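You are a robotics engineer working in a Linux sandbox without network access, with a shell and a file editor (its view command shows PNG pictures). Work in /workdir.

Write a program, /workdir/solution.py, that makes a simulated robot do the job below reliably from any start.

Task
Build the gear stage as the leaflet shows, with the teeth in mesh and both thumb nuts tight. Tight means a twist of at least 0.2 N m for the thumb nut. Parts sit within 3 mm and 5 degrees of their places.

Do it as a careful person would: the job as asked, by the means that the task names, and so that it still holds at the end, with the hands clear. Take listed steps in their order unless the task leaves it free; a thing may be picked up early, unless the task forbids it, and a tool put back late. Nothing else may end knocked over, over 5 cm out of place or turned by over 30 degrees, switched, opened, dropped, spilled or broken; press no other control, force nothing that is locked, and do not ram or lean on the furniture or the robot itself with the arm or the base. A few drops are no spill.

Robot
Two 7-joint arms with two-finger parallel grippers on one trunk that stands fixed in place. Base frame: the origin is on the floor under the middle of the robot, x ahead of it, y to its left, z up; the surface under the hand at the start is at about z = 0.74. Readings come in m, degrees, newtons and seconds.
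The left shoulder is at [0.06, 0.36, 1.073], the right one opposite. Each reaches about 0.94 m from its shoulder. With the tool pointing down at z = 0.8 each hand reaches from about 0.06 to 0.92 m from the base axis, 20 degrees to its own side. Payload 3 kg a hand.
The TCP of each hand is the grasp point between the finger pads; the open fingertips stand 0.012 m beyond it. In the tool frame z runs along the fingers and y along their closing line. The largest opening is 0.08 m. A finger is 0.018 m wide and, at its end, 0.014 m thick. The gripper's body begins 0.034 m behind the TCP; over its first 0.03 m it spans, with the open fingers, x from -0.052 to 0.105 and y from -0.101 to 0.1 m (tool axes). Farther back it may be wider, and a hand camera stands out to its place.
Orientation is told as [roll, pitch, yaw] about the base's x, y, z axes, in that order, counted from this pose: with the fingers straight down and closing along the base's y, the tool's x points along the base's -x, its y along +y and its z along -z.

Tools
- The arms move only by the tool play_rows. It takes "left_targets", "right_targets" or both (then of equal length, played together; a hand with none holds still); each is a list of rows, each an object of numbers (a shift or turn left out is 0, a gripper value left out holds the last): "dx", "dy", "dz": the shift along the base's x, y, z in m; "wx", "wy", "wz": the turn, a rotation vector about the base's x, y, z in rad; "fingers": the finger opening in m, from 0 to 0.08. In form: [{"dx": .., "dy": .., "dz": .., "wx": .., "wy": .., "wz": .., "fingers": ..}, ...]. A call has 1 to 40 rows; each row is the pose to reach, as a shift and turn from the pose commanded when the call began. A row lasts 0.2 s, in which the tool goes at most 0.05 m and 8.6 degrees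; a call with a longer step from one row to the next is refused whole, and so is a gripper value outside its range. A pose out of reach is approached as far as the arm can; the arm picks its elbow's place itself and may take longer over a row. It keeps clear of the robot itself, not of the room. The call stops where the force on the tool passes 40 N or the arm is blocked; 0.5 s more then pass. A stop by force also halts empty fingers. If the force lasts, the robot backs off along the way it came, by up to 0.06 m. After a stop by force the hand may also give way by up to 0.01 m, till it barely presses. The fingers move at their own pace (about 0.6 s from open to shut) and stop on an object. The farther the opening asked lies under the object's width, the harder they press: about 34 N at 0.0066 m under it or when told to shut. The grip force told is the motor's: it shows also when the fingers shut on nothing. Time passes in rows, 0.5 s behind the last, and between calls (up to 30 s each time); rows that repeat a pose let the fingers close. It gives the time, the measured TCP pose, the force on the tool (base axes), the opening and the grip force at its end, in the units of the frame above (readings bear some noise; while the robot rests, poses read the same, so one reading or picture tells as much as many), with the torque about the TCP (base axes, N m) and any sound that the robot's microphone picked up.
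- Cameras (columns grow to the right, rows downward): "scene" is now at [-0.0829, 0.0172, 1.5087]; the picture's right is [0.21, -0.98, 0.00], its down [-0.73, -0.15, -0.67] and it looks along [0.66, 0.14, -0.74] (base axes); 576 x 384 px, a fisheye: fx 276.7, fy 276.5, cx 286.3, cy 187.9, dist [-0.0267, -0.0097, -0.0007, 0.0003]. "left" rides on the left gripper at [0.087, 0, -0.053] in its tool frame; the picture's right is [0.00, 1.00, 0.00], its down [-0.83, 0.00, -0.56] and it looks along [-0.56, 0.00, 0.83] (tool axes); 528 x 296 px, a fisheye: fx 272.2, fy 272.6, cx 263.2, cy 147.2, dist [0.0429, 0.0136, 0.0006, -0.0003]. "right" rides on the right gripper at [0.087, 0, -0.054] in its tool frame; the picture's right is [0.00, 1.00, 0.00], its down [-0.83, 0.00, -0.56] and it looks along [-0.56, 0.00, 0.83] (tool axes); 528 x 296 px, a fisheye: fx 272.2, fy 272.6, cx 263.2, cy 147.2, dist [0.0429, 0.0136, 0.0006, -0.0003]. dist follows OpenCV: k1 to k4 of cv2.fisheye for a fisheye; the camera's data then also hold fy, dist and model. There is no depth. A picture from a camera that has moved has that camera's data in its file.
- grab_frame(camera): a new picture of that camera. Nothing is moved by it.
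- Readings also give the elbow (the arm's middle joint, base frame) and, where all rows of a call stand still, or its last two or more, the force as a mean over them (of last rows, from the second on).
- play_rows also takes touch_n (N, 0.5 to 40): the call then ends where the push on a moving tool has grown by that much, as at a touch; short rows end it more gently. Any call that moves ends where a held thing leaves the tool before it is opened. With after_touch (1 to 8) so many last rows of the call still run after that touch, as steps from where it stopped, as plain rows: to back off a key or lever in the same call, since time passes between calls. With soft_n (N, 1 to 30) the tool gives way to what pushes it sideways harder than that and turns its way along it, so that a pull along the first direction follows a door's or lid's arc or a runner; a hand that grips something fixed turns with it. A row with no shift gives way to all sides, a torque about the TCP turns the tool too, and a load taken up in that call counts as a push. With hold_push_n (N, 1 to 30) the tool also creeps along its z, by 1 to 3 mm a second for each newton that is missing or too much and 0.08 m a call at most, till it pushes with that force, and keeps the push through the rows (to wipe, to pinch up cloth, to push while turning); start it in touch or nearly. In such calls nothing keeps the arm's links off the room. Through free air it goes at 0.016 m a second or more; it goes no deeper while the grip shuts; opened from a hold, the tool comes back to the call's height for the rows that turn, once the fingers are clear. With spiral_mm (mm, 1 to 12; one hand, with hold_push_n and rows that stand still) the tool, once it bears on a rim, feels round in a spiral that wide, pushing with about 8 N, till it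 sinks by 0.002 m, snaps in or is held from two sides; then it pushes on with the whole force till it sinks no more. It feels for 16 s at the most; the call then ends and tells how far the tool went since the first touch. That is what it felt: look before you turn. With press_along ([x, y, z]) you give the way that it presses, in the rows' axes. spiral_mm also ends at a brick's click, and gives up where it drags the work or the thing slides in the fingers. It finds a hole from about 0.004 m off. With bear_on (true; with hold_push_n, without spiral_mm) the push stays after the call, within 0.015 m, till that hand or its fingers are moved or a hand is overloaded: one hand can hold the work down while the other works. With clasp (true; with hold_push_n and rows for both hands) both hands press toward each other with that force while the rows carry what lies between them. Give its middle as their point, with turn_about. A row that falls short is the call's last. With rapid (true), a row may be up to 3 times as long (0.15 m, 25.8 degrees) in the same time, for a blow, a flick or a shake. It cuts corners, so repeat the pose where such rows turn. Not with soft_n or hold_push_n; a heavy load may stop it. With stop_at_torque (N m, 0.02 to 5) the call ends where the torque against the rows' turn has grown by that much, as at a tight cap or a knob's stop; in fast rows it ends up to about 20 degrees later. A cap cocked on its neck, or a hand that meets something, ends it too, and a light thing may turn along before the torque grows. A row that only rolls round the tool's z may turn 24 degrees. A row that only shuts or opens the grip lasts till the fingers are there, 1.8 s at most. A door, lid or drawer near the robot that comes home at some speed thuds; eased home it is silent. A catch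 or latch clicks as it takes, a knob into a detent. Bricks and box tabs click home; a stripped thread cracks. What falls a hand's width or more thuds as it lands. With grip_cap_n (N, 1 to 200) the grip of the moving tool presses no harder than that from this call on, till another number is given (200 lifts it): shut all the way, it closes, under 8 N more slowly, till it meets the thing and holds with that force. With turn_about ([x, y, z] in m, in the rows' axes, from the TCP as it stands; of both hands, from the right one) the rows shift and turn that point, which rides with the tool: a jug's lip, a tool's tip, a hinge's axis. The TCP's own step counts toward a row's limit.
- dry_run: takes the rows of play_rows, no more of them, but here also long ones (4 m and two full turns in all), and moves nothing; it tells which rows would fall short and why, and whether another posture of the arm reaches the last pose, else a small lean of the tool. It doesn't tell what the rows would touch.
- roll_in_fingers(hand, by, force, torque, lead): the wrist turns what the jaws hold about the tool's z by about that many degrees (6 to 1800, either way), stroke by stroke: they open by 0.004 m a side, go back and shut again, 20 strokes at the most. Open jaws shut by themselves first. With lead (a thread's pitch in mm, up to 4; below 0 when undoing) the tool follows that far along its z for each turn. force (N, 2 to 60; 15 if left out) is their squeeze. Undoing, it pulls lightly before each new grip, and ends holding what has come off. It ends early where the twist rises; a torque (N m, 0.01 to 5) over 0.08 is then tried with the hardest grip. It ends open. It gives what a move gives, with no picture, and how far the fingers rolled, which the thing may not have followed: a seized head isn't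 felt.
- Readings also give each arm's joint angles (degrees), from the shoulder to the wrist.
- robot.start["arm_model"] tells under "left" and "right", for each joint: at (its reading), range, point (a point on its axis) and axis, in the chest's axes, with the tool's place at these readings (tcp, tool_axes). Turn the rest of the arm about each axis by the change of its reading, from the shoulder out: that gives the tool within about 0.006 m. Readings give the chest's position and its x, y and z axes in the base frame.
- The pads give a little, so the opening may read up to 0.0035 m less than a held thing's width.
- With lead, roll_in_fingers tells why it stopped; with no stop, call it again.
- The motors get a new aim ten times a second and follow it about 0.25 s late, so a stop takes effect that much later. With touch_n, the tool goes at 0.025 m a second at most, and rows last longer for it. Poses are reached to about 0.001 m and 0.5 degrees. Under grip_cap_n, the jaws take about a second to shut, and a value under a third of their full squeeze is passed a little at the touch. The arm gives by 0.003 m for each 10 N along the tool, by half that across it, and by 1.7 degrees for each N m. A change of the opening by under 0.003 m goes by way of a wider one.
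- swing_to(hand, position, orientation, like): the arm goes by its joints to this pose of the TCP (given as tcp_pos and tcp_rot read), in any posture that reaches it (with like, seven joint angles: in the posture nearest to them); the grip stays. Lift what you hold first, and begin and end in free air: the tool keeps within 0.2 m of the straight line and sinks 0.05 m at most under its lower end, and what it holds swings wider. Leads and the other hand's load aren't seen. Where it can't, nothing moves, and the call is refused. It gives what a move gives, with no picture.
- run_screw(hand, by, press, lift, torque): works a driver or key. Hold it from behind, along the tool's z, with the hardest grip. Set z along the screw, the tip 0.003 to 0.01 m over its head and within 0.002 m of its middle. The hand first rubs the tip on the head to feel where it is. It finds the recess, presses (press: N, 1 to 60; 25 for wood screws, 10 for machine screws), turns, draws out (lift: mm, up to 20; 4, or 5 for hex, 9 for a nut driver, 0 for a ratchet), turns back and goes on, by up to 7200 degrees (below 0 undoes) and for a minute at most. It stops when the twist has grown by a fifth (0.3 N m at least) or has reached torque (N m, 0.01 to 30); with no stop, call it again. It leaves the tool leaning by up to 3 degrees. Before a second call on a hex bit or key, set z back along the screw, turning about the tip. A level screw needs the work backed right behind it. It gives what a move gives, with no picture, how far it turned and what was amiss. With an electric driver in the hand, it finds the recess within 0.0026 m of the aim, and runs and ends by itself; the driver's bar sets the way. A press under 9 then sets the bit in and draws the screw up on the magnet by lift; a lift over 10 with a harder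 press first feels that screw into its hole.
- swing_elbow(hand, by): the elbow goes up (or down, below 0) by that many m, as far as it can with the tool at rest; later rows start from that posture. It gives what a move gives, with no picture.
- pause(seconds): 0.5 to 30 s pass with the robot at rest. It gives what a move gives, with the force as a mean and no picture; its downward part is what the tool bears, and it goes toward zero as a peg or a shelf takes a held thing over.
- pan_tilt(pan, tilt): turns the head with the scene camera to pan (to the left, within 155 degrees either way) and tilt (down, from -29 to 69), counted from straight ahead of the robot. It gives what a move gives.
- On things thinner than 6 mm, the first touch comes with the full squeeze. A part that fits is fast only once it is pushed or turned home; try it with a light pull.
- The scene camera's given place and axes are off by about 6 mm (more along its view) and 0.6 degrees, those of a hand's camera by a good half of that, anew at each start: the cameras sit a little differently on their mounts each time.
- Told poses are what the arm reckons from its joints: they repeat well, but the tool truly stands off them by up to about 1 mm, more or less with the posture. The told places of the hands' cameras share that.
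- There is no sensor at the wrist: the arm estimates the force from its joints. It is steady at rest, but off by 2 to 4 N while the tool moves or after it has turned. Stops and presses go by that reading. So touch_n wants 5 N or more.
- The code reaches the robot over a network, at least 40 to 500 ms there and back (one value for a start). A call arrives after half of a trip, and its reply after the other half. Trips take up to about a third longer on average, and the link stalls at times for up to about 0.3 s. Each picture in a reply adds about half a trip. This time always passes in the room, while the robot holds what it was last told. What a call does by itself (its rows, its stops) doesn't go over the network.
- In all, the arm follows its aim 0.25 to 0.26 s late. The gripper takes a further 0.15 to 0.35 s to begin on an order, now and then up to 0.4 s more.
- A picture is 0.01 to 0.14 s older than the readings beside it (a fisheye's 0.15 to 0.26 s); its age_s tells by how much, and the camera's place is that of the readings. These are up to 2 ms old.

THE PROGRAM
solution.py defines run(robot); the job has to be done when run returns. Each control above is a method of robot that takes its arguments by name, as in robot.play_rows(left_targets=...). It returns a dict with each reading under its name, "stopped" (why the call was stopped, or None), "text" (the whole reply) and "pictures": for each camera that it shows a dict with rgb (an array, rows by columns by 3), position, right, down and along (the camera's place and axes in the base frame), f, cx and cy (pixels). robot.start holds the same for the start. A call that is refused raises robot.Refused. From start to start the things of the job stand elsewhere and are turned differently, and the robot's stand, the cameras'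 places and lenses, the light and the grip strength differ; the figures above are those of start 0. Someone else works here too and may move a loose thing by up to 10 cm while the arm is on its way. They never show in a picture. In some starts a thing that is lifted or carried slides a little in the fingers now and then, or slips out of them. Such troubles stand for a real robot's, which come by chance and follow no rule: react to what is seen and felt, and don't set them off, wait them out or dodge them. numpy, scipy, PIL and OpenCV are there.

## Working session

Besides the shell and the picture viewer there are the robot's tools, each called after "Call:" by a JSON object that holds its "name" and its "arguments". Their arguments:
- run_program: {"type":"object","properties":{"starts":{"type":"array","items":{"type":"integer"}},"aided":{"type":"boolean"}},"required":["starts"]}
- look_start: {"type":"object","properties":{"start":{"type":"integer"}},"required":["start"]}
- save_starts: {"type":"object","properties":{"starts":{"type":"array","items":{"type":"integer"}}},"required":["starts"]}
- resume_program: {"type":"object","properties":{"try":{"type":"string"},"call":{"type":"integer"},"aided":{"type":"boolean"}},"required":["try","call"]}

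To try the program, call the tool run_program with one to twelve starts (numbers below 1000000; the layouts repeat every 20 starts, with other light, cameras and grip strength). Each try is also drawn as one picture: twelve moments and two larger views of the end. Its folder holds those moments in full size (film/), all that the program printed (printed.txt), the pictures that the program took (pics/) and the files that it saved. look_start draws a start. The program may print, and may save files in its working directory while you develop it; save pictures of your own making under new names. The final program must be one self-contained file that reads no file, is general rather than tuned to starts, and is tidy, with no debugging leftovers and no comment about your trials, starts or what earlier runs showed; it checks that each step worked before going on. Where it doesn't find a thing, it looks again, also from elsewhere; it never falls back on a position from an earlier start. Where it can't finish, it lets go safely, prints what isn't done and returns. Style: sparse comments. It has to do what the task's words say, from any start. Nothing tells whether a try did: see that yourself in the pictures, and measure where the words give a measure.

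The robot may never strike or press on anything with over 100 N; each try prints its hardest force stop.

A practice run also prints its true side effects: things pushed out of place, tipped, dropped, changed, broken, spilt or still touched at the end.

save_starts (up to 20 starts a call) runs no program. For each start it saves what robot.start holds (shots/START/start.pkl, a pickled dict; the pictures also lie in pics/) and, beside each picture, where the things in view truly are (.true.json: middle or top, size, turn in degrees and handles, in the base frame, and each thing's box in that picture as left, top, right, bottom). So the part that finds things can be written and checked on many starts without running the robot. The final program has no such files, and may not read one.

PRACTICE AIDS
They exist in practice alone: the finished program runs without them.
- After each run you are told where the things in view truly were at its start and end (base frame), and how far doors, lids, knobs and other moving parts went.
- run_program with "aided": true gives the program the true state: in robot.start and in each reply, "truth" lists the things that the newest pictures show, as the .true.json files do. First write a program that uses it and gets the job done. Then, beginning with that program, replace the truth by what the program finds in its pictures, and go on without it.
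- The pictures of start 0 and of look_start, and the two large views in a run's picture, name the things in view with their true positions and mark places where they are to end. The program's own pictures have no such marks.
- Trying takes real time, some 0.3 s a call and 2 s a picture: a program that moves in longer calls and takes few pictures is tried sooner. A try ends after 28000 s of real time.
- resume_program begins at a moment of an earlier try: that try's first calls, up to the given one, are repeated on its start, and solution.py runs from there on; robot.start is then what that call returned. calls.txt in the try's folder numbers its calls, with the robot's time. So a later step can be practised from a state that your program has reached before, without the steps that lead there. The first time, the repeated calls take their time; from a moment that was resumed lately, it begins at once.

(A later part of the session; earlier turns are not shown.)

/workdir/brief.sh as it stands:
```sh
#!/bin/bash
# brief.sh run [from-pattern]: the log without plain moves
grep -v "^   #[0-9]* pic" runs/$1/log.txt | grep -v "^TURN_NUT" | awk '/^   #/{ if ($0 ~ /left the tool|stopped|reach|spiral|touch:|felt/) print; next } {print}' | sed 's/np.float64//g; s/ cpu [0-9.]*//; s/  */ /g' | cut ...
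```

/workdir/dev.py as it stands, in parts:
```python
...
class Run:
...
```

```bash
cd /workdir; ./brief.sh 043_start128 220 | tail -90; cat dev.py
```

```text
SCAN nut 
 nut 0.19 [0.4533 0.1579 0.7619] lean 90 err [ 0.3 -0.1 -0.1] tilt 90
SCAN nut 
 nut 0.22 [0.4372 0.1558 0.7593] lean 30 err [-15.8 -2.2 -2.7] tilt 90
SCAN nut 
 nut 0.19 [0.4379 0.1558 0.7617] lean 36 err [-15.1 -2.2 -0.3] tilt 90
SCAN nut 
 nut 0.06 [0.451 0.1565 0.7614] lean 38 err [-2. -1.5 -0.6] tilt 90
SCAN nut 
 nut 0.12 [0.4524 0.1579 0.7608] lean 61 err [-0.6 -0.1 -1.2] tilt 90
SCAN nut 
 nut 0.20 [0.4399 0.1469 0.7619] lean 35 err [-13.1 -11.1 -0.1] tilt 90
SCAN nut 
 nut 0.24 [0.4395 0.1463 0.7617] lean 37 err [-13.5 -11.7 -0.3] tilt 90
SCAN nut 
 nut 0.15 [0.456 0.159 0.759] lean 17 err [ 3. 1. -3.] tilt 90
SCAN nut 
 nut 0.14 [0.434 0.1559 0.7619] lean 90 err [-19. -2.1 -0.1] tilt 90
SCAN nut 
 nut 0.18 [0.4366 0.1619 0.7617] lean 36 err [-16.4 3.9 -0.3] tilt 90
SCAN nut 
 nut 0.07 [0.4731 0.0014 0.7788] lean 128 err [ 17.1 -156.6 -3.2] tilt 0
SCAN nut 
 nut 0.15 [ 0.5441 -0.1811 0.7759] lean 90 err [ 88.1 -339.1 -6.1] tilt 0
SCAN nut 
 nut 0.08 [ 0.5415 -0.1765 0.7769] lean 115 err [ 85.5 -334.5 -5.1] tilt 0
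SCAN nut 
 nut 0.18 [ 0.7926 -0.1169 0.755 ] lean 126 err [ 336.6 -274.9 -27. ] tilt 0
SCAN nut 
 nut 0.13 [ 0.7953 -0.1205 0.7529] lean 90 err [ 339.3 -278.5 -29.1] tilt 0
SCAN nut 
 nut 0.10 [ 0.8003 -0.1 0.7529] lean 90 err [ 344.3 -258. -29.1] tilt 0
SCAN nut 
 nut 0.09 [ 0.803 -0.0819 0.7531] lean 56 err [ 347. -239.9 -28.9] tilt 0
FIT_STANDING nut 3 -0.1836 [ 0.6248 -0.1969 -2.0689] err [ 49.6 -150.6 41.9] tilt 0
FIT_STANDING nut 3 -0.2271 [ 0.1654 -0.1805 1.1839] err [ 49. -326.5 45.2] tilt 0
SCAN nut 
 nut 0.11 [ 0.4703 -0.176 0.7765] lean 134 err [ 14.3 -334. -5.5] tilt 0 
 nut 0.10 [0.796 0.0351 0.7544] lean 134 err [ 340. -122.9 -27.6] tilt 0 
 nut 0.07 [0.4647 0.017 0.7766] lean 68 err [ 8.7 -141. -5.4] tilt 0
SCAN nut 
 nut 0.13 [ 0.4698 -0.1849 0.7759] lean 90 err [ 13.8 -342.9 -6.1] tilt 0
SCAN nut 
 nut 0.09 [ 0.4765 -0.1853 0.7727] lean 114 err [ 20.5 -343.3 -9.3] tilt 0
SCAN nut 
 nut 0.12 [0.8154 0.0602 0.7533] lean 136 
SCAN nut
SCAN nut
FIT_STANDING nut 4 -0.1411 [-0.1727 0.2415 -2.5806] err [ 49. -149.8 41.4] tilt 0
FIT_STANDING nut 4 -0.1214 [ 0.5759 0.0725 -2.8606] err [ 49. -326. 41.1] tilt 0
SCAN nut 
 nut 0.25 [ 0.3455 -0.5715 0.7522] lean 37 err [-107.5 -729.5 -9.8] tilt 90 
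 nut 0.19 [ 0.3421 -0.5911 0.7543] lean 121 err [-110.9 -749.1 -7.7] tilt 90 
 nut 0.14 [ 0.3503 -0.5564 0.7563] lean 123 err [-102.7 -714.4 -5.7] tilt 90
SCAN nut 
 nut 0.11 [ 0.3253 -0.5786 0.7501] lean 30 err [-127.7 -736.6 -11.9] tilt 90
SCAN nut 
 nut 0.10 [ 0.3239 -0.5895 0.7529] lean 90 err [-129.1 -747.5 -9.1] tilt 90
SCAN nut 
 nut 0.11 [ 0.3226 -0.6018 0.7562] lean 112 err [-130.4 -759.8 -5.8] tilt 90
SCAN nut 
 nut 0.13 [ 0.3239 -0.5859 0.7538] lean 113 err [-129.1 -743.9 -8.2] tilt 90
SCAN nut 
 nut 0.07 [ 0.3472 -0.5775 0.7527] lean 50 err [-105.8 -735.5 -9.3] tilt 90
SCAN nut 
 nut 0.09 [ 0.3431 -0.5442 0.7539] lean 72 err [-109.9 -702.2 -8.1] tilt 90
FIT_STANDING nut 3 -0.1147 [-0.3645 -0.1293 -2.799 ] err [ 48.6 -150.5 41.2] tilt 0
FIT_STANDING nut 4 -0.1308 [-0.3597 0.5514 -2.872 ] err [ 48.5 -325.8 41.1] tilt 0
SCAN nut 
 nut 0.12 [0.822 0.075 0.7521] lean 72 err [366. -83. -29.9] tilt 0 
 nut 0.10 [0.8057 0.0687 0.753 ] lean 58 err [349.7 -89.3 -29. ] tilt 0 
 nut 0.09 [ 0.4717 -0.1717 0.7771] lean 118 err [ 15.7 -329.7 -4.9] tilt 0
SCAN nut 
 nut 0.14 [0.8183 0.0585 0.7532] lean 64 err [362.3 -99.5 -28.8] tilt 0
SCAN nut 
 nut 0.11 [0.8235 0.0608 0.7529] lean 90 err [367.5 -97.2 -29.1] tilt 0
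SCAN nut 
 nut 0.10 [0.8173 0.0599 0.7529] lean 90 err [361.3 -98.1 -29.1] tilt 0
SCAN nut 
 nut 0.15 [0.8226 0.0632 0.7509] lean 51 err [366.6 -94.8 -31.1] tilt 0
SCAN nut 
 nut 0.13 [0.8131 0.0664 0.7501] lean 23 err [357.1 -91.6 -31.9] tilt 0
SCAN nut 
 nut 0.12 [0.8155 0.0607 0.7529] lean 90 err [359.5 -97.3 -29.1] tilt 0
SCAN nut 
 nut 0.11 [ 0.4708 -0.1797 0.7733] lean 35 err [ 14.8 -337.7 -8.7] tilt 0
SCAN nut 
 nut 0.12 [ 0.4764 -0.19 0.7725] lean 66 
SCAN nut
FAILED no nut was found
import glob,pickle,time,sys,os,json
src=''.join(open(f).read() for f in sorted(glob.glob('/workdir/src/*.py')))
exec(compile(src,'ALL','exec'),globals())
np.set_printoptions(precision=2,suppress=True,linewidth=160)
DIRS={int(d.split('start')[1]):d for d in sorted(glob.glob('/workdir/runs/008_*')+glob.glob('/workdir/runs/009_*')+glob.glob('/workdir/runs/010_*'))}
NAMES={'brass pinion':'pinion','thumb nut':'nut','axle pin':'pin','bridge bar':'bar'}
class Log:
    def __init__(s,k,mounts=True):
        s.k=k; s.L=pickle.load(open(DIRS[k]+'/log.pkl','rb')); s.eyes={}; s.c={}
        for n,side,p,t,r in s.L: s.eyes.setdefault(side,None); s.eyes[side]=s.eyes[side] or Eye(p)
        s.truth={}
        for n,side,p,t,r in s.L:
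            for o in t or []:
                if o['name'] in('gear plate','gear stage leaflet'): s.truth.setdefault(o['name'],o)
        s.kit=Frame(s.truth['gear plate']['centre'][:2]+[0.74])
        lf=s.truth['gear stage leaflet']; A=yawed(lf['yaw']+90); s.leaf=Frame(np.array(lf['centre'][:2]+[0.74])-0.0965*A[:,0],A)
        s.plates={}
        f='/workdir/tmp/cal%d.pkl'%k
        if mounts and os.path.exists(f):
            for side,(m,kit) in pickle.load(open(f,'rb')).items(): s.eyes[side].mount=Frame(*m); s.plates[side]=Frame(*kit)
    def view(s,i):
        if i not in s.c:
            n,side,p,t,r=s.L[i]; v=View(p,s.eyes[side],r[side+'_tcp_pos'],r[side+'_opening']); v.name,v.side,v.truth,v.r,v.p=n,side,t,r,p; s.c[i]=v
        return s.c[i]
    def views(s,pre,side=None): return [s.view(i) for i,l in enumerate(s.L) if l[0].startswith(pre) and side in(None,l[1])]
def draw(v,items,centre=None,half=None,z=3,camera=None):
    cam=camera or v.camera
    im=cv2.resize(v.image,None,fx=z,fy=z,interpolation=cv2.INTER_CUBIC)
    for o,f,*col in items:
        loc=cam.inverse().times(f); e=loc.inverse().pos
        sh=o.shown(e[None])[0]
        for u in (v.pixels(loc.out(o.middle[sh]))+0.5)*z-0.5:
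            if np.abs(u).max()<1e4: cv2.circle(im,tuple(np.round(u*8).astype(int)),8 if z>1 else 4,col[0] if col else (0,255,0),-1,cv2.LINE_AA,3)
    if centre is not None:
        c=(v.pixels(cam.into(centre))*z).astype(int); h=int(round(half*z)); im=cv2.copyMakeBorder(im,h,h,h,h,0); c=np.clip(c,0,np.array(v.SIZE)*z-2).astype(int); im=im[c[1]:c[1]+2*h,c[0]:c[0]+2*h]
    return np.ascontiguousarray(im[::-1,::-1])
def sheet(ims,cols,f='/workdir/tmp/a.png'):
    ims=list(ims)
    while len(ims)%cols: ims.append(ims[0]*0)
    cv2.imwrite(f,np.vstack([np.hstack(ims[i:i+cols]) for i in range(0,len(ims),cols)])[...,::-1])
def label(im,t): return cv2.putText(im,t,(3,14),0,0.45,(255,255,0),1,cv2.LINE_AA)
def ortho(v,frame,z,x0,x1,y0,y1,res):
    xs=np.arange(x1,x0,-res); ys=np.arange(y1,y0,-res)
    X=np.stack(np.broadcast_arrays(xs[:,None],ys[None,:],z),-1)
    uv=np.float32(v.pixels(v.camera.into(frame.out(X))))
    return cv2.remap(v.image,uv,None,cv2.INTER_CUBIC), lookup(v.field(0),uv)[...,3]
def gridded(im,x0,x1,y0,y1,res,step=0.01):
    o=im.copy()
    for x in np.arange(np.ceil(x0/step),np.floor(x1/step)+1):
        r=int(round((x1-x*step)/res)); cv2.line(o,(0,r),(im.shape[1],r),(0,255,0),1); cv2.putText(im,'%d'%round(x*step*1e3),(2,r-2),0,0.4,(255,255,0))
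    for y in np.arange(np.ceil(y0/step),np.floor(y1/step)+1):
        c=int(round((y1-y*step)/res)); cv2.line(o,(c,0),(c,im.shape[0]),(0,255,0),1); cv2.putText(im,'%d'%round(y*step*1e3),(c+2,12),0,0.4,(255,255,0))
    return cv2.addWeighted(im,.8,o,.2,0)
def true_frame(t,kit=None):
    return Frame(t['centre'],yawed(t['yaw']))
def scenery(G,kit,pins=False):
    return fixture_solids(kit)+ground_solids(kit)[1:]+solids_of('bar',Frame(kit.out([BAR_X,0,0.025])))+[Cylinder(kit,xy,0.005,0,0.067) for xy in HOLDERS]
def tilt_of(kind,f):
    a=float(lean_of(f.axis)); return a if 'gear' in kind or kind=='nut' else min(a,180-a)
def heldframe(v):
    if v.name.startswith('heldpin'): kind,dz='pin',0.024
    else: kind=' '.join(v.name.split()[1:-1]); dz=float(v.name.split()[-1])
    return NAMES.get(kind,kind),Frame((0,0,dz),TOOL_DOWN)
class Run:
    def __init__(s,d):
        s.P,M=pickle.load(open('/workdir/runs/'+d+'/log.pkl','rb')); s.eyes={}; s.plates={}
        for n,side,p,t,r in s.P[:2]: s.eyes[side]=Eye(p)
        for side,m in zip(('right','left'),list(M.values())[-2:]): s.eyes[side].mount=Frame(*m[:2]); s.plates[side]=Frame(*m[2:])
        import re
        l=[l for l in open('/workdir/runs/'+d+'/log.txt') if l.startswith('LOCATE')][1]; v=[float(x) for x in re.findall(r'-?\d+\.\d*',l)]
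        s.leaf=Frame(v[1:4],yawed(v[4]))
    def view(s,i):
        n,side,p,t,r=s.P[i]; v=View(p,s.eyes[side],r[side+'_tcp_pos'],r[side+'_opening']); v.name,v.side,v.truth,v.r=n,side,t,r; return v
    def bench(s,side,n):
        b=Bench(s.plates[side],s.leaf); b.built=[(k,seat) for k,seats in STEPS for seat in seats][:n]; return b
class Stub:
    def __init__(s,k): s.start=pickle.load(open('/workdir/shots/%d/start.pkl'%(k%20),'rb'))
def finder(R,k,side,n):
    F=Builder(Stub(k)); F.bench=R.bench(side,n); F.hand=F.hands[side=='right']; F.plates={h:R.plates[h.side] for h in F.hands}; return F
def loose_from_truth(truth,skip=()):
    out=[]
    for t in truth:
        kind=NAMES.get(t['name'],t['name'])
        if kind in KINDS and kind not in skip: out.append(Part(kind,Frame(t['centre'],yawed(t['yaw']+90) if kind=='bar' else np.eye(3)),1.0))
    return out
def ptx(p,truth):
    T=[t for t in truth if NAMES.get(t['name'],t['name'])==p.kind]; t=min(T,key=lambda t:np.linalg.norm(t['centre']-p.frame.pos)) if T else None
    e=(p.frame.pos-t['centre'])*1e3 if t else np.full(3,99.)
    return '%.2f %s lean %.0f %s'%(p.score,np.round(p.frame.pos,3).tolist(),lean_of(p.frame.axis),'TRUE %s tilt %s'%(np.round(e,1),t['tilt']) if np.linalg.norm(e)<15 else 'false')
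def samples(pattern='*'):
    import re
    for d in sorted(glob.glob('/workdir/runs/%s/log.txt'%pattern)):
        S=[l for l in open(d) if l.startswith('SAMPLE')]
        if S:
            name=d.split('/')[-2]; R=Run(name)
            for l in S:
                m=re.match(r'SAMPLE (\d+) (\d+) (.*)',l); yield R,int(name.split('start')[1]),int(m.group(1)),int(m.group(2)),eval(m.group(3))
```

```bash
cd /workdir; cat src/e_parts.py
```

```text
def teeth(radius, count):
    spoke = (np.arange(count) + 0.5 * (count > 14)) * 2 * np.pi / count
    tooth = np.array([(-0.0044, -0.0016), (-0.0004, -0.0008), (-0.0004, 0.0008), (-0.0044, 0.0016)]) + (radius, 0)
    return np.vstack([tooth @ turn(UP * a)[:2, :2].T for a in spoke])


def outline_of(kind):
    if kind == "bar":
        return Outline(*bar_edges(0))
    if kind == "pin":
        return Outline(contour(0.005, -0.0266, 0.0266), *[loop(circle(0.005), face * 0.0266, face) for face in (1, -1)],
                       *[loop(circle(0.0033, sides=12), face * 0.029, face, outward=-1) for face in (1, -1)])
    tiers, bore = SHAPES[kind]
    pieces = []
    for radius, bottom, top, count in tiers:
        rim, sort = (teeth(radius, count), TOOTHED) if count else (circle(radius), PLAIN)
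        pieces += [loop(rim, z, face, piece=0.006, sort=sort) for z, face in ((top, 1), (bottom, -1))]
        pieces += [] if count else [contour(radius, bottom, top)]
    for z, face in (tiers[0][1], -1), (tiers[-1][2], 1):
        middle, along, *faces = loop(circle(bore, sides=14), z, face, outward=-1)
        pieces.append((middle, along * (3 if kind == "nut" else 1.5), *faces))
    if kind == "nut":
        middle, along, first, second, _ = contour(*tiers[-1][:3], sides=16, piece=0.006)
        pieces.append((middle, along / 2, first, first, np.zeros(len(middle))))
    radius, bottom, top, count = max(tiers)
    disc = radius - (0.0045 if count else 0.0005), (bottom + top) / 2
    return Outline(*pieces, disc=disc if len(tiers) > 1 else None, balance=0.8)


def core_of(kind):
    """Points within a part, whose pixels have its colour from whatever side it is seen."""
    if kind == "bar":
        return np.array([(x, y, 0) for x in (-0.009, 0.009) for y in np.linspace(-0.1, 0.1, 8)])
    if kind == "pin":
        return np.outer(np.linspace(-0.025, 0.025, 8), UP)
    radius, bottom, top, _ = max(SHAPES[kind][0])
    return np.column_stack([circle(0.68 * radius, sides=10), (bottom + top) / 2 + (top - bottom) * np.tile([0.2, -0.2], 5)])


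def rim_of(kind):
    """Points on which a part may rest."""
    if kind == "bar":
        return box_skin(-np.array(BAR_HALF), BAR_HALF, 0.008)
    rings = [(r * 0.97, z) for r, low, top, _ in SHAPES[kind][0] for z in np.linspace(low, top, 2 + int((top - low) / 0.015))]
    for r, z in rings[0], rings[-1]:
        rings += [(r * share, z) for share in ((0.6, 0.2) if r > 0.02 else (0.45,) if r > 0.01 else ())]
    return np.array([(*xy, z) for r, z in rings for xy in circle(r, sides=int(6 + 450 * r))])


KINDS = (*SHAPES, "bar")
OUTLINES, CORES, RIMS = ({kind: make(kind) for kind in KINDS} for make in (outline_of, core_of, rim_of))
HALVES = {kind: rim[:, 2].max() for kind, rim in RIMS.items()}
SIZES = {kind: np.linalg.norm(rim, axis=1).max() for kind, rim in RIMS.items()}
SKETCHES = {kind: outline.thinned(3) for kind, outline in OUTLINES.items()}


def tinge(kind, views, frames):
    """For each view and frame: the shares of a part's core that have its colour, that count, and that are in the picture."""
    return np.array([v.at(v.colour(kind), frames.out(CORES[kind])).mean(1) for v in views]).transpose(2, 0, 1)


def likeness(kind, views, frames, blur):
    """How well the views bear out a part at each of the frames, by its edges and its colour."""
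    found, due = np.sum([(SKETCHES if blur > 1.5 else OUTLINES)[kind].agreement(v, frames, blur) for v in views], 0)
    tint, seen, shown = tinge(kind, views, frames)
    usual = sum(share * v.FOCAL / np.linalg.norm(frames.pos - v.camera.pos, axis=1) for share, v in zip(shown, views))
    # A standing pin mirrors the ground and has no colour of its own.
    off_colour = np.maximum(0.75 - tint.sum(0) / (seen.sum(0) + 0.1), 0) * (kind != "pin")
    return found / np.sqrt((due + 20) * (usual * OUTLINES[kind].length + 20)) - 0.4 * off_colour


def band(view, frames, blur, along, across):
    """How much of the edges runs with a pin's axis, at these distances along it and across the line of sight."""
    side = unit(np.cross(frames.axis, frames.pos - view.camera.pos))
    along, across = (g.reshape(-1, 1) for g in np.meshgrid(along, across))
    points = frames.pos[:, None] + along * frames.axis[:, None] + (across + 0.0012 * side[:, None, 2:]) * side[:, None]
    dx, dy = unit(np.diff(view.pixels(view.camera.into(frames.out([-0.01 * UP, 0.01 * UP]))), axis=1)[:, 0]).T
    found = view.at(view.field(blur), points).mean(1)
    return found[:, 0] * (dx * dx - dy * dy) + found[:, 1] * 2 * dx * dy


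def loose_likeness(kind, views, frames, blur):
    """Any straight edge is like a pin's, so all views must agree on a loose one, and its edges must end where it does."""
    if kind != "pin":
        return likeness(kind, views, frames, blur)
    lying, across = np.abs(frames.axis[:, 2]).mean() < 0.8, np.linspace(-0.0035, 0.0035, 6)
    blur = max(blur, 1.5 * lying)
    ends = np.mean([[band(v, frames, blur, np.multiply(end, (0.03, 0.034, 0.04)), across) for end in (1, -1)] for v in views], 0)
    if lying:
        # A lying pin shows a band of gleams rather than an outline.
        along, (tint, seen, _) = np.linspace(-0.025, 0.025, 8), tinge(kind, views, frames).sum(1)
        each = [band(v, frames, blur, along, across) - 0.25 * band(v, frames, blur, along, (-0.008, 0.008)) for v in views]
        each = each / np.sqrt(seen / len(views) + 0.1) - 0.2 * np.maximum(0.75 - tint / (seen + 0.1), 0)
    else:
        each = [0.7 * likeness(kind, [v], frames, blur) for v in views]
    return (np.mean(each, 0) + np.min(each, 0) - 2 * ends.max(0).clip(-0.05)) * (0.7 if len(views) > 1 else 0.45)


class Relief:
    """The heights of the known things over the table, to tell where a part can rest; props may have been pushed away."""

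    CELL, HALF = 0.002, 300

    def __init__(self, board, solids, props=()):
        self.board = board
        least, near = self.drawn(solids), np.ones((3, 3))
        self.heights = np.dstack([cv2.erode(least, near), cv2.dilate(np.maximum(least, self.drawn(props)), near)])

    def drawn(self, solids):
        heights = np.zeros((2 * self.HALF + 1,) * 2, np.float32)
        for solid in solids:
            points = self.board.into(solid.corners())
            outline = cv2.convexHull(np.round(points[:, :2] / self.CELL + self.HALF).astype(np.int32))
            heights = np.maximum(heights, cv2.fillConvexPoly(np.zeros_like(heights), outline, float(points[:, 2].max())))
        return heights

    def under(self, points):
        """The least and the greatest height close to each point."""
        cells = np.clip(np.round(self.board.into(points)[..., :2] / self.CELL) + self.HALF, 0, 2 * self.HALF).astype(int)
        return self.heights[cells[..., 1], cells[..., 0]] + self.board.pos[2]

    def settle(self, kind, frames):
        rim = frames.out(RIMS[kind])
        frames.pos[:, 2] += (self.under(rim)[..., 0] - rim[..., 2]).max(1)

    def unrest(self, kind, frames):
        """How far a part at each frame sinks into something, or lacks support on some side of its middle."""
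        rim = frames.out(RIMS[kind])
        gaps = rim[..., 2:] - self.under(rim)
        on_side = (rim - frames.pos[:, None])[..., :2] @ circle(1.0, sides=8).T > -0.003
        return np.maximum(-gaps[..., 0].min(1), np.where(on_side, gaps[..., 1:], 1.0).min(1).max(1))


def postures(kind):
    """Axes for the ways in which a part may lie."""
    if kind == "bar":
        tips = [(pitch, 0) for pitch in (0, 6, -6, 15, -15, 26, -26)] + [(0, roll) for roll in (35, -35, 90)]
        turns = [(roll, pitch, yaw) for pitch, roll in tips for yaw in range(0, 180, 5)]
        return Rotation.from_euler("yxz", turns, degrees=True).as_matrix()
    tiers = SHAPES[kind][0]
    leans = (52, 70, 80, 90) if kind == "pin" else (0, 14, 32, 52, 70, 90) + (110, 128, 148, 166, 180) * (len(tiers) > 1)
    around = 36 if kind == "pin" else 18
    turns = [(lean, b) for lean in leans for b in np.linspace(0, 360, 1 + int(around * np.sin(np.radians(lean)) ** 0.6), False)]
    return Rotation.from_euler("yz", turns, degrees=True).as_matrix()


def moved(frame, p):
    """Frames shifted by p[:3], tipped by p[3:5] and spun by p[5], the turns about their own axes."""
    return Frame(frame.pos + p[..., :3], frame.axes @ turn(p[..., 3:6] * (1, 1, 0)) @ turn(p[..., 3:6] * UP))


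def polish(kind, score, shift, tip):
    """Climbs to the best shift, tip and spin of a part, trying every phase of its teeth on the way."""
    counts = [count for *_, count in SHAPES.get(kind, [[]])[0] if count]
    spread = np.array([*np.broadcast_to(shift, 3), *np.broadcast_to(tip, 2), 0.02 * (kind == "bar")])
    best, _ = climb(lambda p: score(p, 1.5), spread, 8)
    if counts:
        spread[5] = 0.7 / max(counts)
        crowd = np.tile([best, 0 * best], (300, 1)) + np.random.default_rng(1).standard_normal((600, 6)) * spread * 0.5
        crowd[:, 5] = np.linspace(0, 2 * np.pi / min(counts), len(crowd))
        best = crowd[score(crowd, 0).argmax()]
    return climb(lambda p: score(p, 0), spread * 0.4, 16, start=best)


def refine(kind, views, frame, relief):
    def score(p, blur):
        frames = moved(frame, p)
        unrest = (50 if kind == "pin" else 20) * np.maximum(relief.unrest(kind, frames) - 0.0012, 0)
        # The bar's roll hardly shows, so lying flat is preferred.
        rolled = 0.3 * np.abs(frames.axes[:, 2, ::2].prod(1)).clip(0, 0.1) * (kind == "bar")
        return loose_likeness(kind, views, frames, blur) - unrest - rolled

    if kind == "bar":
        best, value = sharpen(score, (0.004, 0.004, 0.003, 0.04, 0.2, 0.04))
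    else:
        tip = 0.0 if kind == "pin" and lean_of(frame.axis) < 5 else min(0.15, 0.002 / SIZES[kind])
        best, value = polish(kind, score, 0.002, tip)
    return value, moved(frame, best)


def showing(views, points):
    return [v for v in views if v.at(np.uint8(v.open), points[None]).any()]


def search(kind, views, relief, spots, most=6):
    """The likeliest places of a part near the spots (x, y), as (score, frame), the best first."""
    points = np.column_stack([spots, np.zeros(len(spots))])
    points[:, 2] = relief.under(points)[:, 0] + 0.007
    ring = np.column_stack([circle(0.7 * np.abs(CORES[kind][:, 0]).max() + 0.003, sides=8), np.zeros(8)])
    tint, seen, _ = sum(v.at(v.colour(kind), points + ring[:, None]).mean(0) for v in views).T
    busy = sum(v.at(v.clutter(kind in ("pin", "bar")), points + ring[:, None]).mean(0) for v in views) / (seen + 0.1)
    busy *= (seen > 0.6) & (tint > 0.4 * seen)
    likely, axes = points[busy > max(0.02, np.sort(busy)[-900:][0])], postures(kind)
    batches = [(chunk, axes) for chunk in np.array_split(likely, len(likely) * len(axes) // 4000 + 1)]
    if kind == "pin":
        batches += [(chunk, yawed([0])) for chunk in np.array_split(points, len(points) // 4000 + 1)]
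    tried = []
    for chunk, axes in (batch for batch in batches if len(batch[0])):
        frames = Frame(np.repeat(chunk, len(axes), 0), np.tile(axes, (len(chunk), 1, 1)))
        relief.settle(kind, frames)
        frames, near = frames[relief.unrest(kind, frames) < 0.003 + 0.1 * SIZES[kind]], showing(views, chunk)
        tried += [(loose_likeness(kind, near, frames, 2), frames.pos, frames.axes)] if near and len(frames.pos) else []
    if not tried:
        return []
    scores, pos, axes = (np.concatenate(c) for c in zip(*tried))
    lean = np.digitize(lean_of(axes[..., 2]), (5, 30, 40, 80) if kind == "bar" else (5, 40, 80, 100, 140))
    found, reach = [], max(0.013, 0.8 * SIZES[kind])
    while len(found) < most and scores.max() > 0.03:
        here = np.linalg.norm(pos - pos[scores.argmax()], axis=1) < reach
        firsts = [np.where(here & (lean == c), scores, -1).argmax() for c in np.unique(lean[here])]
        near = showing(views, pos[None, scores.argmax()])
        fits = [refine(kind, near, Frame(pos[i], axes[i]), relief) for i in firsts if near and scores[i] > 0.3 * scores.max()]
        found.append(max(fits, key=lambda fit: fit[0], default=(0.0, None)))
        scores[here] = -1
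    return sorted((fit for fit in found if fit[0] > 0), key=lambda fit: -fit[0])


def fit_standing(kind, views, frame):
    """Fits a part that stands on or in a socket, at the frame or somewhat above; returns the score and the frame."""
    rises = np.outer(np.arange(0, 0.015, 0.001), np.eye(6)[2])
    starts = rises[[0, likeness(kind, views, moved(frame, rises), 1.5).argmax()]]

    def score(p, blur):
        return likeness(kind, views, moved(frame, p), blur) - 0.01 * ((p[:, :3] / (0.001, 0.001, 0.006)) ** 2).sum(1)

    value, best = best_polish(kind, score, starts, (0.0008, 0.0008, 0.0012), 0.0)
    return value, moved(frame, best)


def best_polish(kind, score, starts, shift, tip):
    fits = [polish(kind, lambda p, blur: score(p + start, blur), shift, tip) for start in starts]
    return max(((value, p + start) for (p, value), start in zip(fits, starts)), key=lambda fit: fit[0])


def fit_held(kind, view, held):
    """Fits a part between the pads, where it may have slid or tipped; returns the score and its frame in the tool's."""
    tip, slide = np.abs(held.axes[1, :2]), np.eye(6)
    slide[:3, :3] = np.cross((0, 1, 0), -held.axis), (0, 1, 0), -held.axis
    usual = np.array([0.0003, 0.0005, 0.002, 0.03, 0.03] if kind == "bar" else [0.0005, 0.0005, 0.01, 0.012, 0.012])

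    def score(p, blur):
        doubt = np.log1p(((p[:, :5] / usual) ** 2).sum(1))
        return likeness(kind, [view], view.tool.times(moved(held, p @ slide)), blur) - 0.03 * doubt

    places = grid((0, 0.005), (0.012, 0.011), 0.002)
    slides = np.array([(x, 0, z, *(tip * angle), 0) for x, z in places for angle in np.arange(-5, 6) / 10])
    starts = np.zeros(6), slides[score(slides, 1.5).argmax()]
    value, best = best_polish(kind, score, starts, (0.0006, 0.0003, 0.002), 0.015 * tip)
    return value, moved(held, best * (1, 0, 1, 1, 1, 0) @ slide)


def levelled(frame):
    """The frame tipped till its axis is upright, level or upside down, whichever is nearest."""
    lean = lean_of(frame.axis)
    return frame.nudged([0, 0, 0, *(np.radians(90 * round(lean / 90) - lean) * unit(np.cross(UP, frame.axis)))])


def rested(kind, frame, relief):
    """The frame levelled, if the part can rest that way where it lies."""
    if kind == "bar" or len(SHAPES[kind][0]) == 1:
        frame = Frame(frame.pos, frame.axes @ TOOL_DOWN) if frame.axis[2] < 0 else frame
    even = levelled(frame)[None]
    off = np.linalg.norm(even.axis - frame.axis)
    relief.settle(kind, even)
    fits = off * SIZES[kind] < 0.003 and off < 0.2
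    return even[0] if fits and abs(even.pos[0, 2] - frame.pos[2]) < 0.004 and relief.unrest(kind, even)[0] < 0.001 else frame
```

```bash
cd /workdir; ./brief.sh 043_start128 200 | grep -n -E "nut" | head -60; export PYTHONPATH=$PYTHONPATH:.:tmp; python3 - <<'E'
import dev
R=dev.Run('043_start128')
for i,(n,side,p,t,r) in enumerate(R.P):
    nuts=[(o['centre'],o['tilt']) for o in (t or []) if o['name']=='thumb nut']
    if i>len(R.P)-110: print(i,n,side,r[side+'_tcp_pos'],nuts)
E
```

```text
19:SCAN nut 
20: nut 0.46 [ 0.5474 -0.3019 0.757 ] lean 0 err [ 0.4 -0.9 -0. ] tilt 0 
21: nut 0.30 [ 0.7053 -0.0599 0.7503] lean 10 err [ 0.3 -0.9 0.3] tilt 13 
22: nut 0.08 [ 0.7795 -0.0977 0.7552] lean 133 err [ 74.5 -38.7 5.2] tilt 13 
23: nut 0.07 [ 0.787 -0.0725 0.7508] lean 34 err [ 82. -13.5 0.8] tilt 13
298:ATTEMPT nut t 1060.6
299:SCAN nut 
300: nut 0.51 [ 0.5469 -0.3011 0.757 ] lean 0 err [-0.1 -0.1 -0. ] tilt 0
301:FIT_STANDING nut 1 0.5011 [-0.0337 0.0697 -1.1496] err [-0.1 -0. -1.1] tilt 0
302:CHOOSE_GRASP right nut 0.0125 True [0. 0. 0.0075] 0.0396 [ 0.5469 -0.3011 0.7645] [ 0. -0. -0.]
303:DROP nut at kit [ 0.0053 -0.1046 0.1224]
304:TROUBLE nut the nut is not in the fingers
305:FIT_STANDING nut 2 -0.0854 [-0.344 -0.377 -2.6777] err [-5.8 42.6 66.3] tilt 180
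306:SCAN nut 
307: nut 0.50 [ 0.5098 -0.2113 0.757 ] lean 180 err [-0.2 -0.3 -0. ] tilt 180 
308: nut 0.09 [ 0.5381 -0.1808 0.7725] lean 22 err [28.1 30.2 15.5] tilt 180
311:ATTEMPT nut t 1119.0
312:SCAN nut 
313: nut 0.51 [ 0.5099 -0.211 0.757 ] lean 180 err [-0.1 -0. -0. ] tilt 180
314:FIT_STANDING nut 1 0.5367 [-0.0378 -0.0254 -1.8931] err [-0.1 -0.1 -1.9] tilt 180
315:FORCED SHOVE nut
316:CHOOSE_GRASP right nut 1.2174 False [-0.004 0. 0.0085] 0.0396 [ 0.4665 -0.2326 0.7653] [ 0. 52.5 -45. ]
317:PLAN_SHOVE right nut [ 0.0056 -0.1309 0.017 ] lean 180 [ 0.0376 -0.1289 0.0241] [ 0. 12. -68.2301] [-0.0464 -0.0185 0. ]
318:AGAIN nut
319:ATTEMPT nut t 1148.6
320:SCAN nut 
321: nut 0.49 [ 0.4649 -0.2303 0.757 ] lean 180 err [-0.1 -0.3 -0. ] tilt 180
322:FIT_STANDING nut 1 0.4653 [ 0.152 -0.0216 -1.7339] err [ 0. -0.3 -1.7] tilt 180
323:CHOOSE_GRASP right nut 1.2479 False [-0.004 0. 0.0085] 0.0396 [ 0.4679 -0.2333 0.7653] [ 0. 52.5 -45. ]
325:AGAIN nut
326:ATTEMPT nut t 1182.9
327:SCAN nut 
328: nut 0.16 [0.4572 0.1552 0.7619] lean 90 err [ 4.2 -3.8 -0.1] tilt 90
329:SCAN nut 
330: nut 0.22 [0.4579 0.1593 0.7619] lean 90 err [ 4.9 0.3 -0.1] tilt 90
331:SCAN nut 
332: nut 0.15 [0.4537 0.1605 0.7632] lean 67 err [0.7 1.5 1.2] tilt 90
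333:SCAN nut 
334: nut 0.14 [0.4517 0.1581 0.7619] lean 90 err [-1.3 -0.9 -0.1] tilt 90 
335: nut 0.10 [0.4765 0.0207 0.7759] lean 90 err [ 23.5 -138.3 13.9] tilt 90
336:SCAN nut 
337: nut 0.35 [ 0.7056 -0.059 0.7493] lean 11 err [-0.4 -0. -0.7] tilt 13
338:FIT_STANDING nut 1 0.3281 [ 0.2242 -0.599 -1.3679] err [-0.1 -0.6 -2. ] tilt 13
339:CHOOSE_GRASP right nut 0.5608 False [0.0043 0. 0.0065] 0.0396 [ 0.7103 -0.0589 0.7556] [-0. 3.1523 1.9916]
341:AGAIN nut
342:ATTEMPT nut t 1236.4
344:SCAN nut 
345: nut 0.19 [0.4533 0.1579 0.7619] lean 90 err [ 0.3 -0.1 -0.1] tilt 90
346:SCAN nut 
347: nut 0.22 [0.4372 0.1558 0.7593] lean 30 err [-15.8 -2.2 -2.7] tilt 90
348:SCAN nut 
349: nut 0.19 [0.4379 0.1558 0.7617] lean 36 err [-15.1 -2.2 -0.3] tilt 90
350:SCAN nut 
351: nut 0.06 [0.451 0.1565 0.7614] lean 38 err [-2. -1.5 -0.6] tilt 90
352:SCAN nut 
353: nut 0.12 [0.4524 0.1579 0.7608] lean 61 err [-0.6 -0.1 -1.2] tilt 90
354:SCAN nut 
355: nut 0.20 [0.4399 0.1469 0.7619] lean 35 err [-13.1 -11.1 -0.1] tilt 90
356:SCAN nut 
357: nut 0.24 [0.4395 0.1463 0.7617] lean 37 err [-13.5 -11.7 -0.3] tilt 90
130 502 right [0.5057, -0.0385, 0.8641] [([0.706, -0.059, 0.75], 13), ([0.547, -0.301, 0.757], 0)]
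131 505 right [0.3773, -0.0648, 0.8364] [([0.706, -0.059, 0.75], 13), ([0.547, -0.301, 0.757], 0)]
132 508 right [0.3794, -0.0602, 0.8357] [([0.706, -0.059, 0.75], 13), ([0.547, -0.301, 0.757], 0)]
133 516 right [0.5051, -0.0805, 0.8566] [([0.706, -0.059, 0.75], 13), ([0.547, -0.301, 0.757], 0)]
134 521 right [0.5051, -0.0805, 0.8636] [([0.706, -0.059, 0.75], 13), ([0.547, -0.301, 0.757], 0)]
135 524 right [0.6395, -0.081, 0.8551] [([0.706, -0.059, 0.75], 13), ([0.547, -0.301, 0.757], 0)]
136 527 right [0.6359, -0.0847, 0.8556] [([0.706, -0.059, 0.75], 13), ([0.547, -0.301, 0.757], 0)]
137 537 right [0.5047, -0.0792, 0.8643] [([0.706, -0.059, 0.75], 13), ([0.547, -0.301, 0.757], 0)]
138 540 right [0.5047, -0.0787, 0.8417] [([0.706, -0.059, 0.75], 13), ([0.547, -0.301, 0.757], 0)]
139 545 right [0.5045, -0.0801, 0.8606] [([0.706, -0.059, 0.75], 13), ([0.547, -0.301, 0.757], 0)]
140 548 right [0.5467, -0.3056, 0.8475] [([0.706, -0.059, 0.75], 13), ([0.547, -0.301, 0.757], 0)]
141 551 right [0.5432, -0.3014, 0.8474] [([0.706, -0.059, 0.75], 13), ([0.547, -0.301, 0.757], 0)]
142 562 right [0.5211, -0.2308, 0.9307] [([0.706, -0.059, 0.75], 13), ([0.51, -0.211, 0.757], 180)]
143 564 right [0.5611, -0.1617, 0.9308] [([0.706, -0.059, 0.75], 13), ([0.51, -0.211, 0.757], 180)]
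144 567 right [0.5308, -0.0727, 0.9433] [([0.706, -0.059, 0.75], 13), ([0.51, -0.211, 0.757], 180)]
145 570 right [0.4909, -0.1041, 0.9436] [([0.706, -0.059, 0.75], 13), ([0.51, -0.211, 0.757], 180)]
146 573 right [0.3926, -0.0803, 0.8793] [([0.706, -0.059, 0.75], 13), ([0.51, -0.211, 0.757], 180)]
147 576 right [0.5016, -0.0827, 0.8539] [([0.706, -0.059, 0.75], 13), ([0.51, -0.211, 0.757], 180)]
148 579 right [0.5076, -0.0824, 0.8542] [([0.706, -0.059, 0.75], 13), ([0.51, -0.211, 0.757], 180)]
149 582 right [0.5102, -0.2147, 0.8482] [([0.706, -0.059, 0.75], 13), ([0.51, -0.211, 0.757], 180)]
150 585 right [0.5227, -0.2115, 0.8685] [([0.706, -0.059, 0.75], 13), ([0.51, -0.211, 0.757], 180)]
151 594 right [0.4697, -0.2409, 0.8684] [([0.706, -0.059, 0.75], 13), ([0.465, -0.23, 0.757], 180)]
152 596 right [0.4601, -0.2315, 0.8479] [([0.706, -0.059, 0.75], 13), ([0.465, -0.23, 0.757], 180)]
153 610 right [0.4516, 0.1579, 0.8538] [([0.706, -0.059, 0.75], 13), ([0.453, 0.159, 0.762], 90)]
154 612 right [0.4556, 0.1556, 0.8539] [([0.706, -0.059, 0.75], 13), ([0.453, 0.159, 0.762], 90)]
155 614 right [0.4583, 0.1598, 0.8536] [([0.706, -0.059, 0.75], 13), ([0.453, 0.159, 0.762], 90)]
156 617 right [0.5514, 0.1032, 0.8782] [([0.706, -0.059, 0.75], 13), ([0.453, 0.159, 0.762], 90)]
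157 620 right [0.4789, 0.1449, 0.9349] [([0.706, -0.059, 0.75], 13), ([0.453, 0.159, 0.762], 90)]
158 623 right [0.4154, 0.119, 0.9302] [([0.706, -0.059, 0.75], 13), ([0.453, 0.159, 0.762], 90)]
159 625 right [0.7028, -0.0627, 0.8411] [([0.706, -0.059, 0.75], 13), ([0.453, 0.159, 0.762], 90)]
160 627 right [0.7029, -0.0577, 0.8411] [([0.706, -0.059, 0.75], 13), ([0.453, 0.159, 0.762], 90)]
161 643 right [0.4509, 0.1629, 0.8725] [([0.456, 0.158, 0.782], 0), ([0.453, 0.158, 0.762], 90)]
162 645 right [0.4545, 0.1597, 0.8725] [([0.456, 0.158, 0.782], 0), ([0.453, 0.158, 0.762], 90)]
163 648 right [0.4582, 0.1632, 0.8729] [([0.456, 0.158, 0.782], 0), ([0.453, 0.158, 0.762], 90)]
164 651 right [0.5336, 0.0838, 0.8972] [([0.456, 0.158, 0.782], 0), ([0.453, 0.158, 0.762], 90)]
165 654 right [0.4744, 0.1437, 0.9352] [([0.456, 0.158, 0.782], 0), ([0.453, 0.158, 0.762], 90)]
166 656 right [0.4058, 0.1345, 0.9306] [([0.456, 0.158, 0.782], 0), ([0.453, 0.158, 0.762], 90)]
167 659 right [0.4475, 0.1544, 0.8521] [([0.456, 0.158, 0.782], 0), ([0.453, 0.158, 0.762], 90)]
168 661 right [0.4526, 0.153, 0.8522] [([0.456, 0.158, 0.782], 0), ([0.453, 0.158, 0.762], 90)]
169 664 right [0.4533, 0.1581, 0.8523] [([0.456, 0.158, 0.782], 0), ([0.453, 0.158, 0.762], 90)]
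170 667 right [0.4222, 0.0488, 0.8771] [([0.456, 0.158, 0.782], 0), ([0.453, 0.158, 0.762], 90)]
171 670 right [0.4505, 0.1539, 0.8528] [([0.456, 0.158, 0.782], 0), ([0.453, 0.158, 0.762], 90)]
172 673 right [0.4479, 0.1589, 0.8533] [([0.456, 0.158, 0.782], 0), ([0.453, 0.158, 0.762], 90)]
173 677 right [0.4546, 0.157, 0.8532] [([0.456, 0.158, 0.782], 0), ([0.453, 0.158, 0.762], 90)]
174 679 right [0.4533, 0.1612, 0.8526] [([0.456, 0.158, 0.782], 0), ([0.453, 0.158, 0.762], 90)]
175 682 right [0.4662, 0.0109, 0.8868] [([0.456, 0.158, 0.782], 0), ([0.453, 0.158, 0.762], 90)]
176 684 right [0.4766, 0.0169, 0.8664] [([0.456, 0.158, 0.782], 0), ([0.453, 0.158, 0.762], 90)]
177 687 right [0.539, -0.1847, 0.8629] [([0.456, 0.158, 0.782], 0), ([0.453, 0.158, 0.762], 90)]
178 689 right [0.5417, -0.1799, 0.8629] [([0.456, 0.158, 0.782], 0), ([0.453, 0.158, 0.762], 90)]
179 693 right [0.545, -0.1924, 0.8832] [([0.456, 0.158, 0.782], 0), ([0.453, 0.158, 0.762], 90)]
180 695 right [0.7441, -0.0776, 0.8431] [([0.456, 0.158, 0.782], 0), ([0.453, 0.158, 0.762], 90)]
181 698 right [0.7442, -0.118, 0.8428] [([0.456, 0.158, 0.782], 0), ([0.453, 0.158, 0.762], 90)]
182 700 right [0.7695, -0.0877, 0.8588] [([0.456, 0.158, 0.782], 0), ([0.453, 0.158, 0.762], 90)]
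183 702 right [0.7236, -0.1944, 0.8702] [([0.456, 0.158, 0.782], 0), ([0.453, 0.158, 0.762], 90)]
184 705 right [0.7476, -0.0829, 0.8379] [([0.456, 0.158, 0.782], 0), ([0.453, 0.158, 0.762], 90)]
185 707 right [0.7506, -0.036, 0.8548] [([0.456, 0.158, 0.782], 0), ([0.453, 0.158, 0.762], 90)]
186 709 right [0.4376, -0.3806, 0.9286] [([0.456, 0.158, 0.782], 0), ([0.453, 0.158, 0.762], 90)]
187 711 right [0.6489, -0.3804, 0.9245] [([0.456, 0.158, 0.782], 0), ([0.453, 0.158, 0.762], 90)]
188 713 right [0.6492, -0.1704, 0.9246] [([0.456, 0.158, 0.782], 0), ([0.453, 0.158, 0.762], 90)]
189 716 right [0.4377, -0.1708, 0.9285] [([0.456, 0.158, 0.782], 0), ([0.453, 0.158, 0.762], 90)]
190 720 left [0.4368, 0.2191, 0.9292] [([0.456, 0.158, 0.782], 0), ([0.453, 0.158, 0.762], 90)]
191 723 left [0.648, 0.22, 0.9249] [([0.456, 0.158, 0.782], 0), ([0.453, 0.158, 0.762], 90)]
192 726 left [0.648, 0.0092, 0.9242] [([0.456, 0.158, 0.782], 0), ([0.453, 0.158, 0.762], 90)]
193 729 left [0.4369, 0.0094, 0.9292] [([0.456, 0.158, 0.782], 0), ([0.453, 0.158, 0.762], 90)]
194 734 right [0.4677, -0.1765, 0.8674] [([0.456, 0.158, 0.782], 0), ([0.453, 0.158, 0.762], 90)]
195 736 right [0.4706, -0.1793, 0.8671] [([0.456, 0.158, 0.782], 0), ([0.453, 0.158, 0.762], 90)]
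196 738 right [0.5494, -0.2555, 0.892] [([0.456, 0.158, 0.782], 0), ([0.453, 0.158, 0.762], 90)]
197 743 left [0.7442, 0.0344, 0.8583] []
198 745 left [0.7707, 0.079, 0.859] []
199 748 left [0.7824, 0.0309, 0.8583] []
200 751 left [0.4673, 0.0187, 0.8669] [([0.456, 0.158, 0.782], 0), ([0.453, 0.158, 0.762], 90)]
201 753 left [0.4628, 0.0196, 0.867] [([0.456, 0.158, 0.782], 0), ([0.453, 0.158, 0.762], 90)]
202 755 left [0.4508, 0.2433, 0.9289] [([0.456, 0.158, 0.782], 0), ([0.453, 0.158, 0.762], 90)]
203 757 left [0.6907, 0.2433, 0.9295] [([0.456, 0.158, 0.782], 0), ([0.453, 0.158, 0.762], 90)]
204 760 left [0.6765, 0.0582, 0.9247] [([0.456, 0.158, 0.782], 0), ([0.453, 0.158, 0.762], 90)]
205 763 left [0.4513, 0.0335, 0.9294] [([0.456, 0.158, 0.782], 0), ([0.453, 0.158, 0.762], 90)]
206 768 right [0.4516, -0.4046, 0.9287] [([0.456, 0.158, 0.782], 0), ([0.453, 0.158, 0.762], 90)]
207 770 right [0.6913, -0.4043, 0.9286] [([0.456, 0.158, 0.782], 0), ([0.453, 0.158, 0.762], 90)]
208 772 right [0.691, -0.1946, 0.9292] [([0.456, 0.158, 0.782], 0), ([0.453, 0.158, 0.762], 90)]
209 775 right [0.4511, -0.1949, 0.9288] [([0.456, 0.158, 0.782], 0), ([0.453, 0.158, 0.762], 90)]
210 778 right [0.343, -0.5753, 0.8434] [([0.456, 0.158, 0.782], 0), ([0.453, 0.158, 0.762], 90)]
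211 781 right [0.3419, -0.5704, 0.8431] [([0.456, 0.158, 0.782], 0), ([0.453, 0.158, 0.762], 90)]
212 784 right [0.3469, -0.5693, 0.8428] [([0.456, 0.158, 0.782], 0), ([0.453, 0.158, 0.762], 90)]
213 786 right [0.3437, -0.5885, 0.845] [([0.456, 0.158, 0.782], 0), ([0.453, 0.158, 0.762], 90)]
214 788 right [0.3393, -0.5896, 0.8455] [([0.456, 0.158, 0.782], 0), ([0.453, 0.158, 0.762], 90)]
215 790 right [0.3408, -0.5941, 0.8453] [([0.456, 0.158, 0.782], 0), ([0.453, 0.158, 0.762], 90)]
216 793 right [0.3704, -0.6203, 0.8425] [([0.456, 0.158, 0.782], 0), ([0.453, 0.158, 0.762], 90)]
217 796 right [0.3526, -0.5597, 0.8474] [([0.456, 0.158, 0.782], 0), ([0.453, 0.158, 0.762], 90)]
218 798 right [0.3477, -0.5594, 0.8471] [([0.456, 0.158, 0.782], 0), ([0.453, 0.158, 0.762], 90)]
219 801 right [0.4454, -0.3611, 0.9296] [([0.456, 0.158, 0.782], 0), ([0.453, 0.158, 0.762], 90)]
220 803 right [0.6856, -0.3613, 0.9294] [([0.456, 0.158, 0.782], 0), ([0.453, 0.158, 0.762], 90)]
221 806 right [0.685, -0.1514, 0.929] [([0.456, 0.158, 0.782], 0), ([0.453, 0.158, 0.762], 90)]
222 809 right [0.4452, -0.1519, 0.9286] [([0.456, 0.158, 0.782], 0), ([0.453, 0.158, 0.762], 90)]
223 813 left [0.4446, 0.1998, 0.9295] [([0.456, 0.158, 0.782], 0), ([0.453, 0.158, 0.762], 90)]
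224 816 left [0.6846, 0.2002, 0.929] [([0.456, 0.158, 0.782], 0), ([0.453, 0.158, 0.762], 90)]
225 819 left [0.6845, -0.0102, 0.9288] [([0.456, 0.158, 0.782], 0), ([0.453, 0.158, 0.762], 90)]
226 822 left [0.4453, -0.0098, 0.9289] [([0.456, 0.158, 0.782], 0), ([0.453, 0.158, 0.762], 90)]
227 825 left [0.7962, 0.1188, 0.8565] [([0.456, 0.158, 0.782], 0), ([0.453, 0.158, 0.762], 90)]
228 828 left [0.7707, 0.0747, 0.8568] [([0.456, 0.158, 0.782], 0), ([0.453, 0.158, 0.762], 90)]
229 831 left [0.8076, 0.0747, 0.8557] [([0.456, 0.158, 0.782], 0), ([0.453, 0.158, 0.762], 90)]
230 835 left [0.7429, -0.0039, 0.8672] [([0.456, 0.158, 0.782], 0), ([0.453, 0.158, 0.762], 90)]
231 838 left [0.7611, 0.0427, 0.8576] [([0.456, 0.158, 0.782], 0), ([0.453, 0.158, 0.762], 90)]
232 841 left [0.7613, 0.0937, 0.8576] [([0.456, 0.158, 0.782], 0), ([0.453, 0.158, 0.762], 90)]
233 843 left [0.7767, 0.1766, 0.8686] [([0.456, 0.158, 0.782], 0), ([0.453, 0.158, 0.762], 90)]
234 846 left [0.7922, 0.0651, 0.8568] [([0.456, 0.158, 0.782], 0), ([0.453, 0.158, 0.762], 90)]
235 853 right [0.4686, -0.1721, 0.8677] [([0.456, 0.158, 0.782], 0), ([0.453, 0.158, 0.762], 90)]
236 855 right [0.4717, -0.1757, 0.868] [([0.456, 0.158, 0.782], 0), ([0.453, 0.158, 0.762], 90)]
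237 858 right [0.5505, -0.2514, 0.8928] []
238 861 right [0.4576, -0.1725, 0.8885] [([0.456, 0.158, 0.782], 0), ([0.453, 0.158, 0.762], 90)]
```

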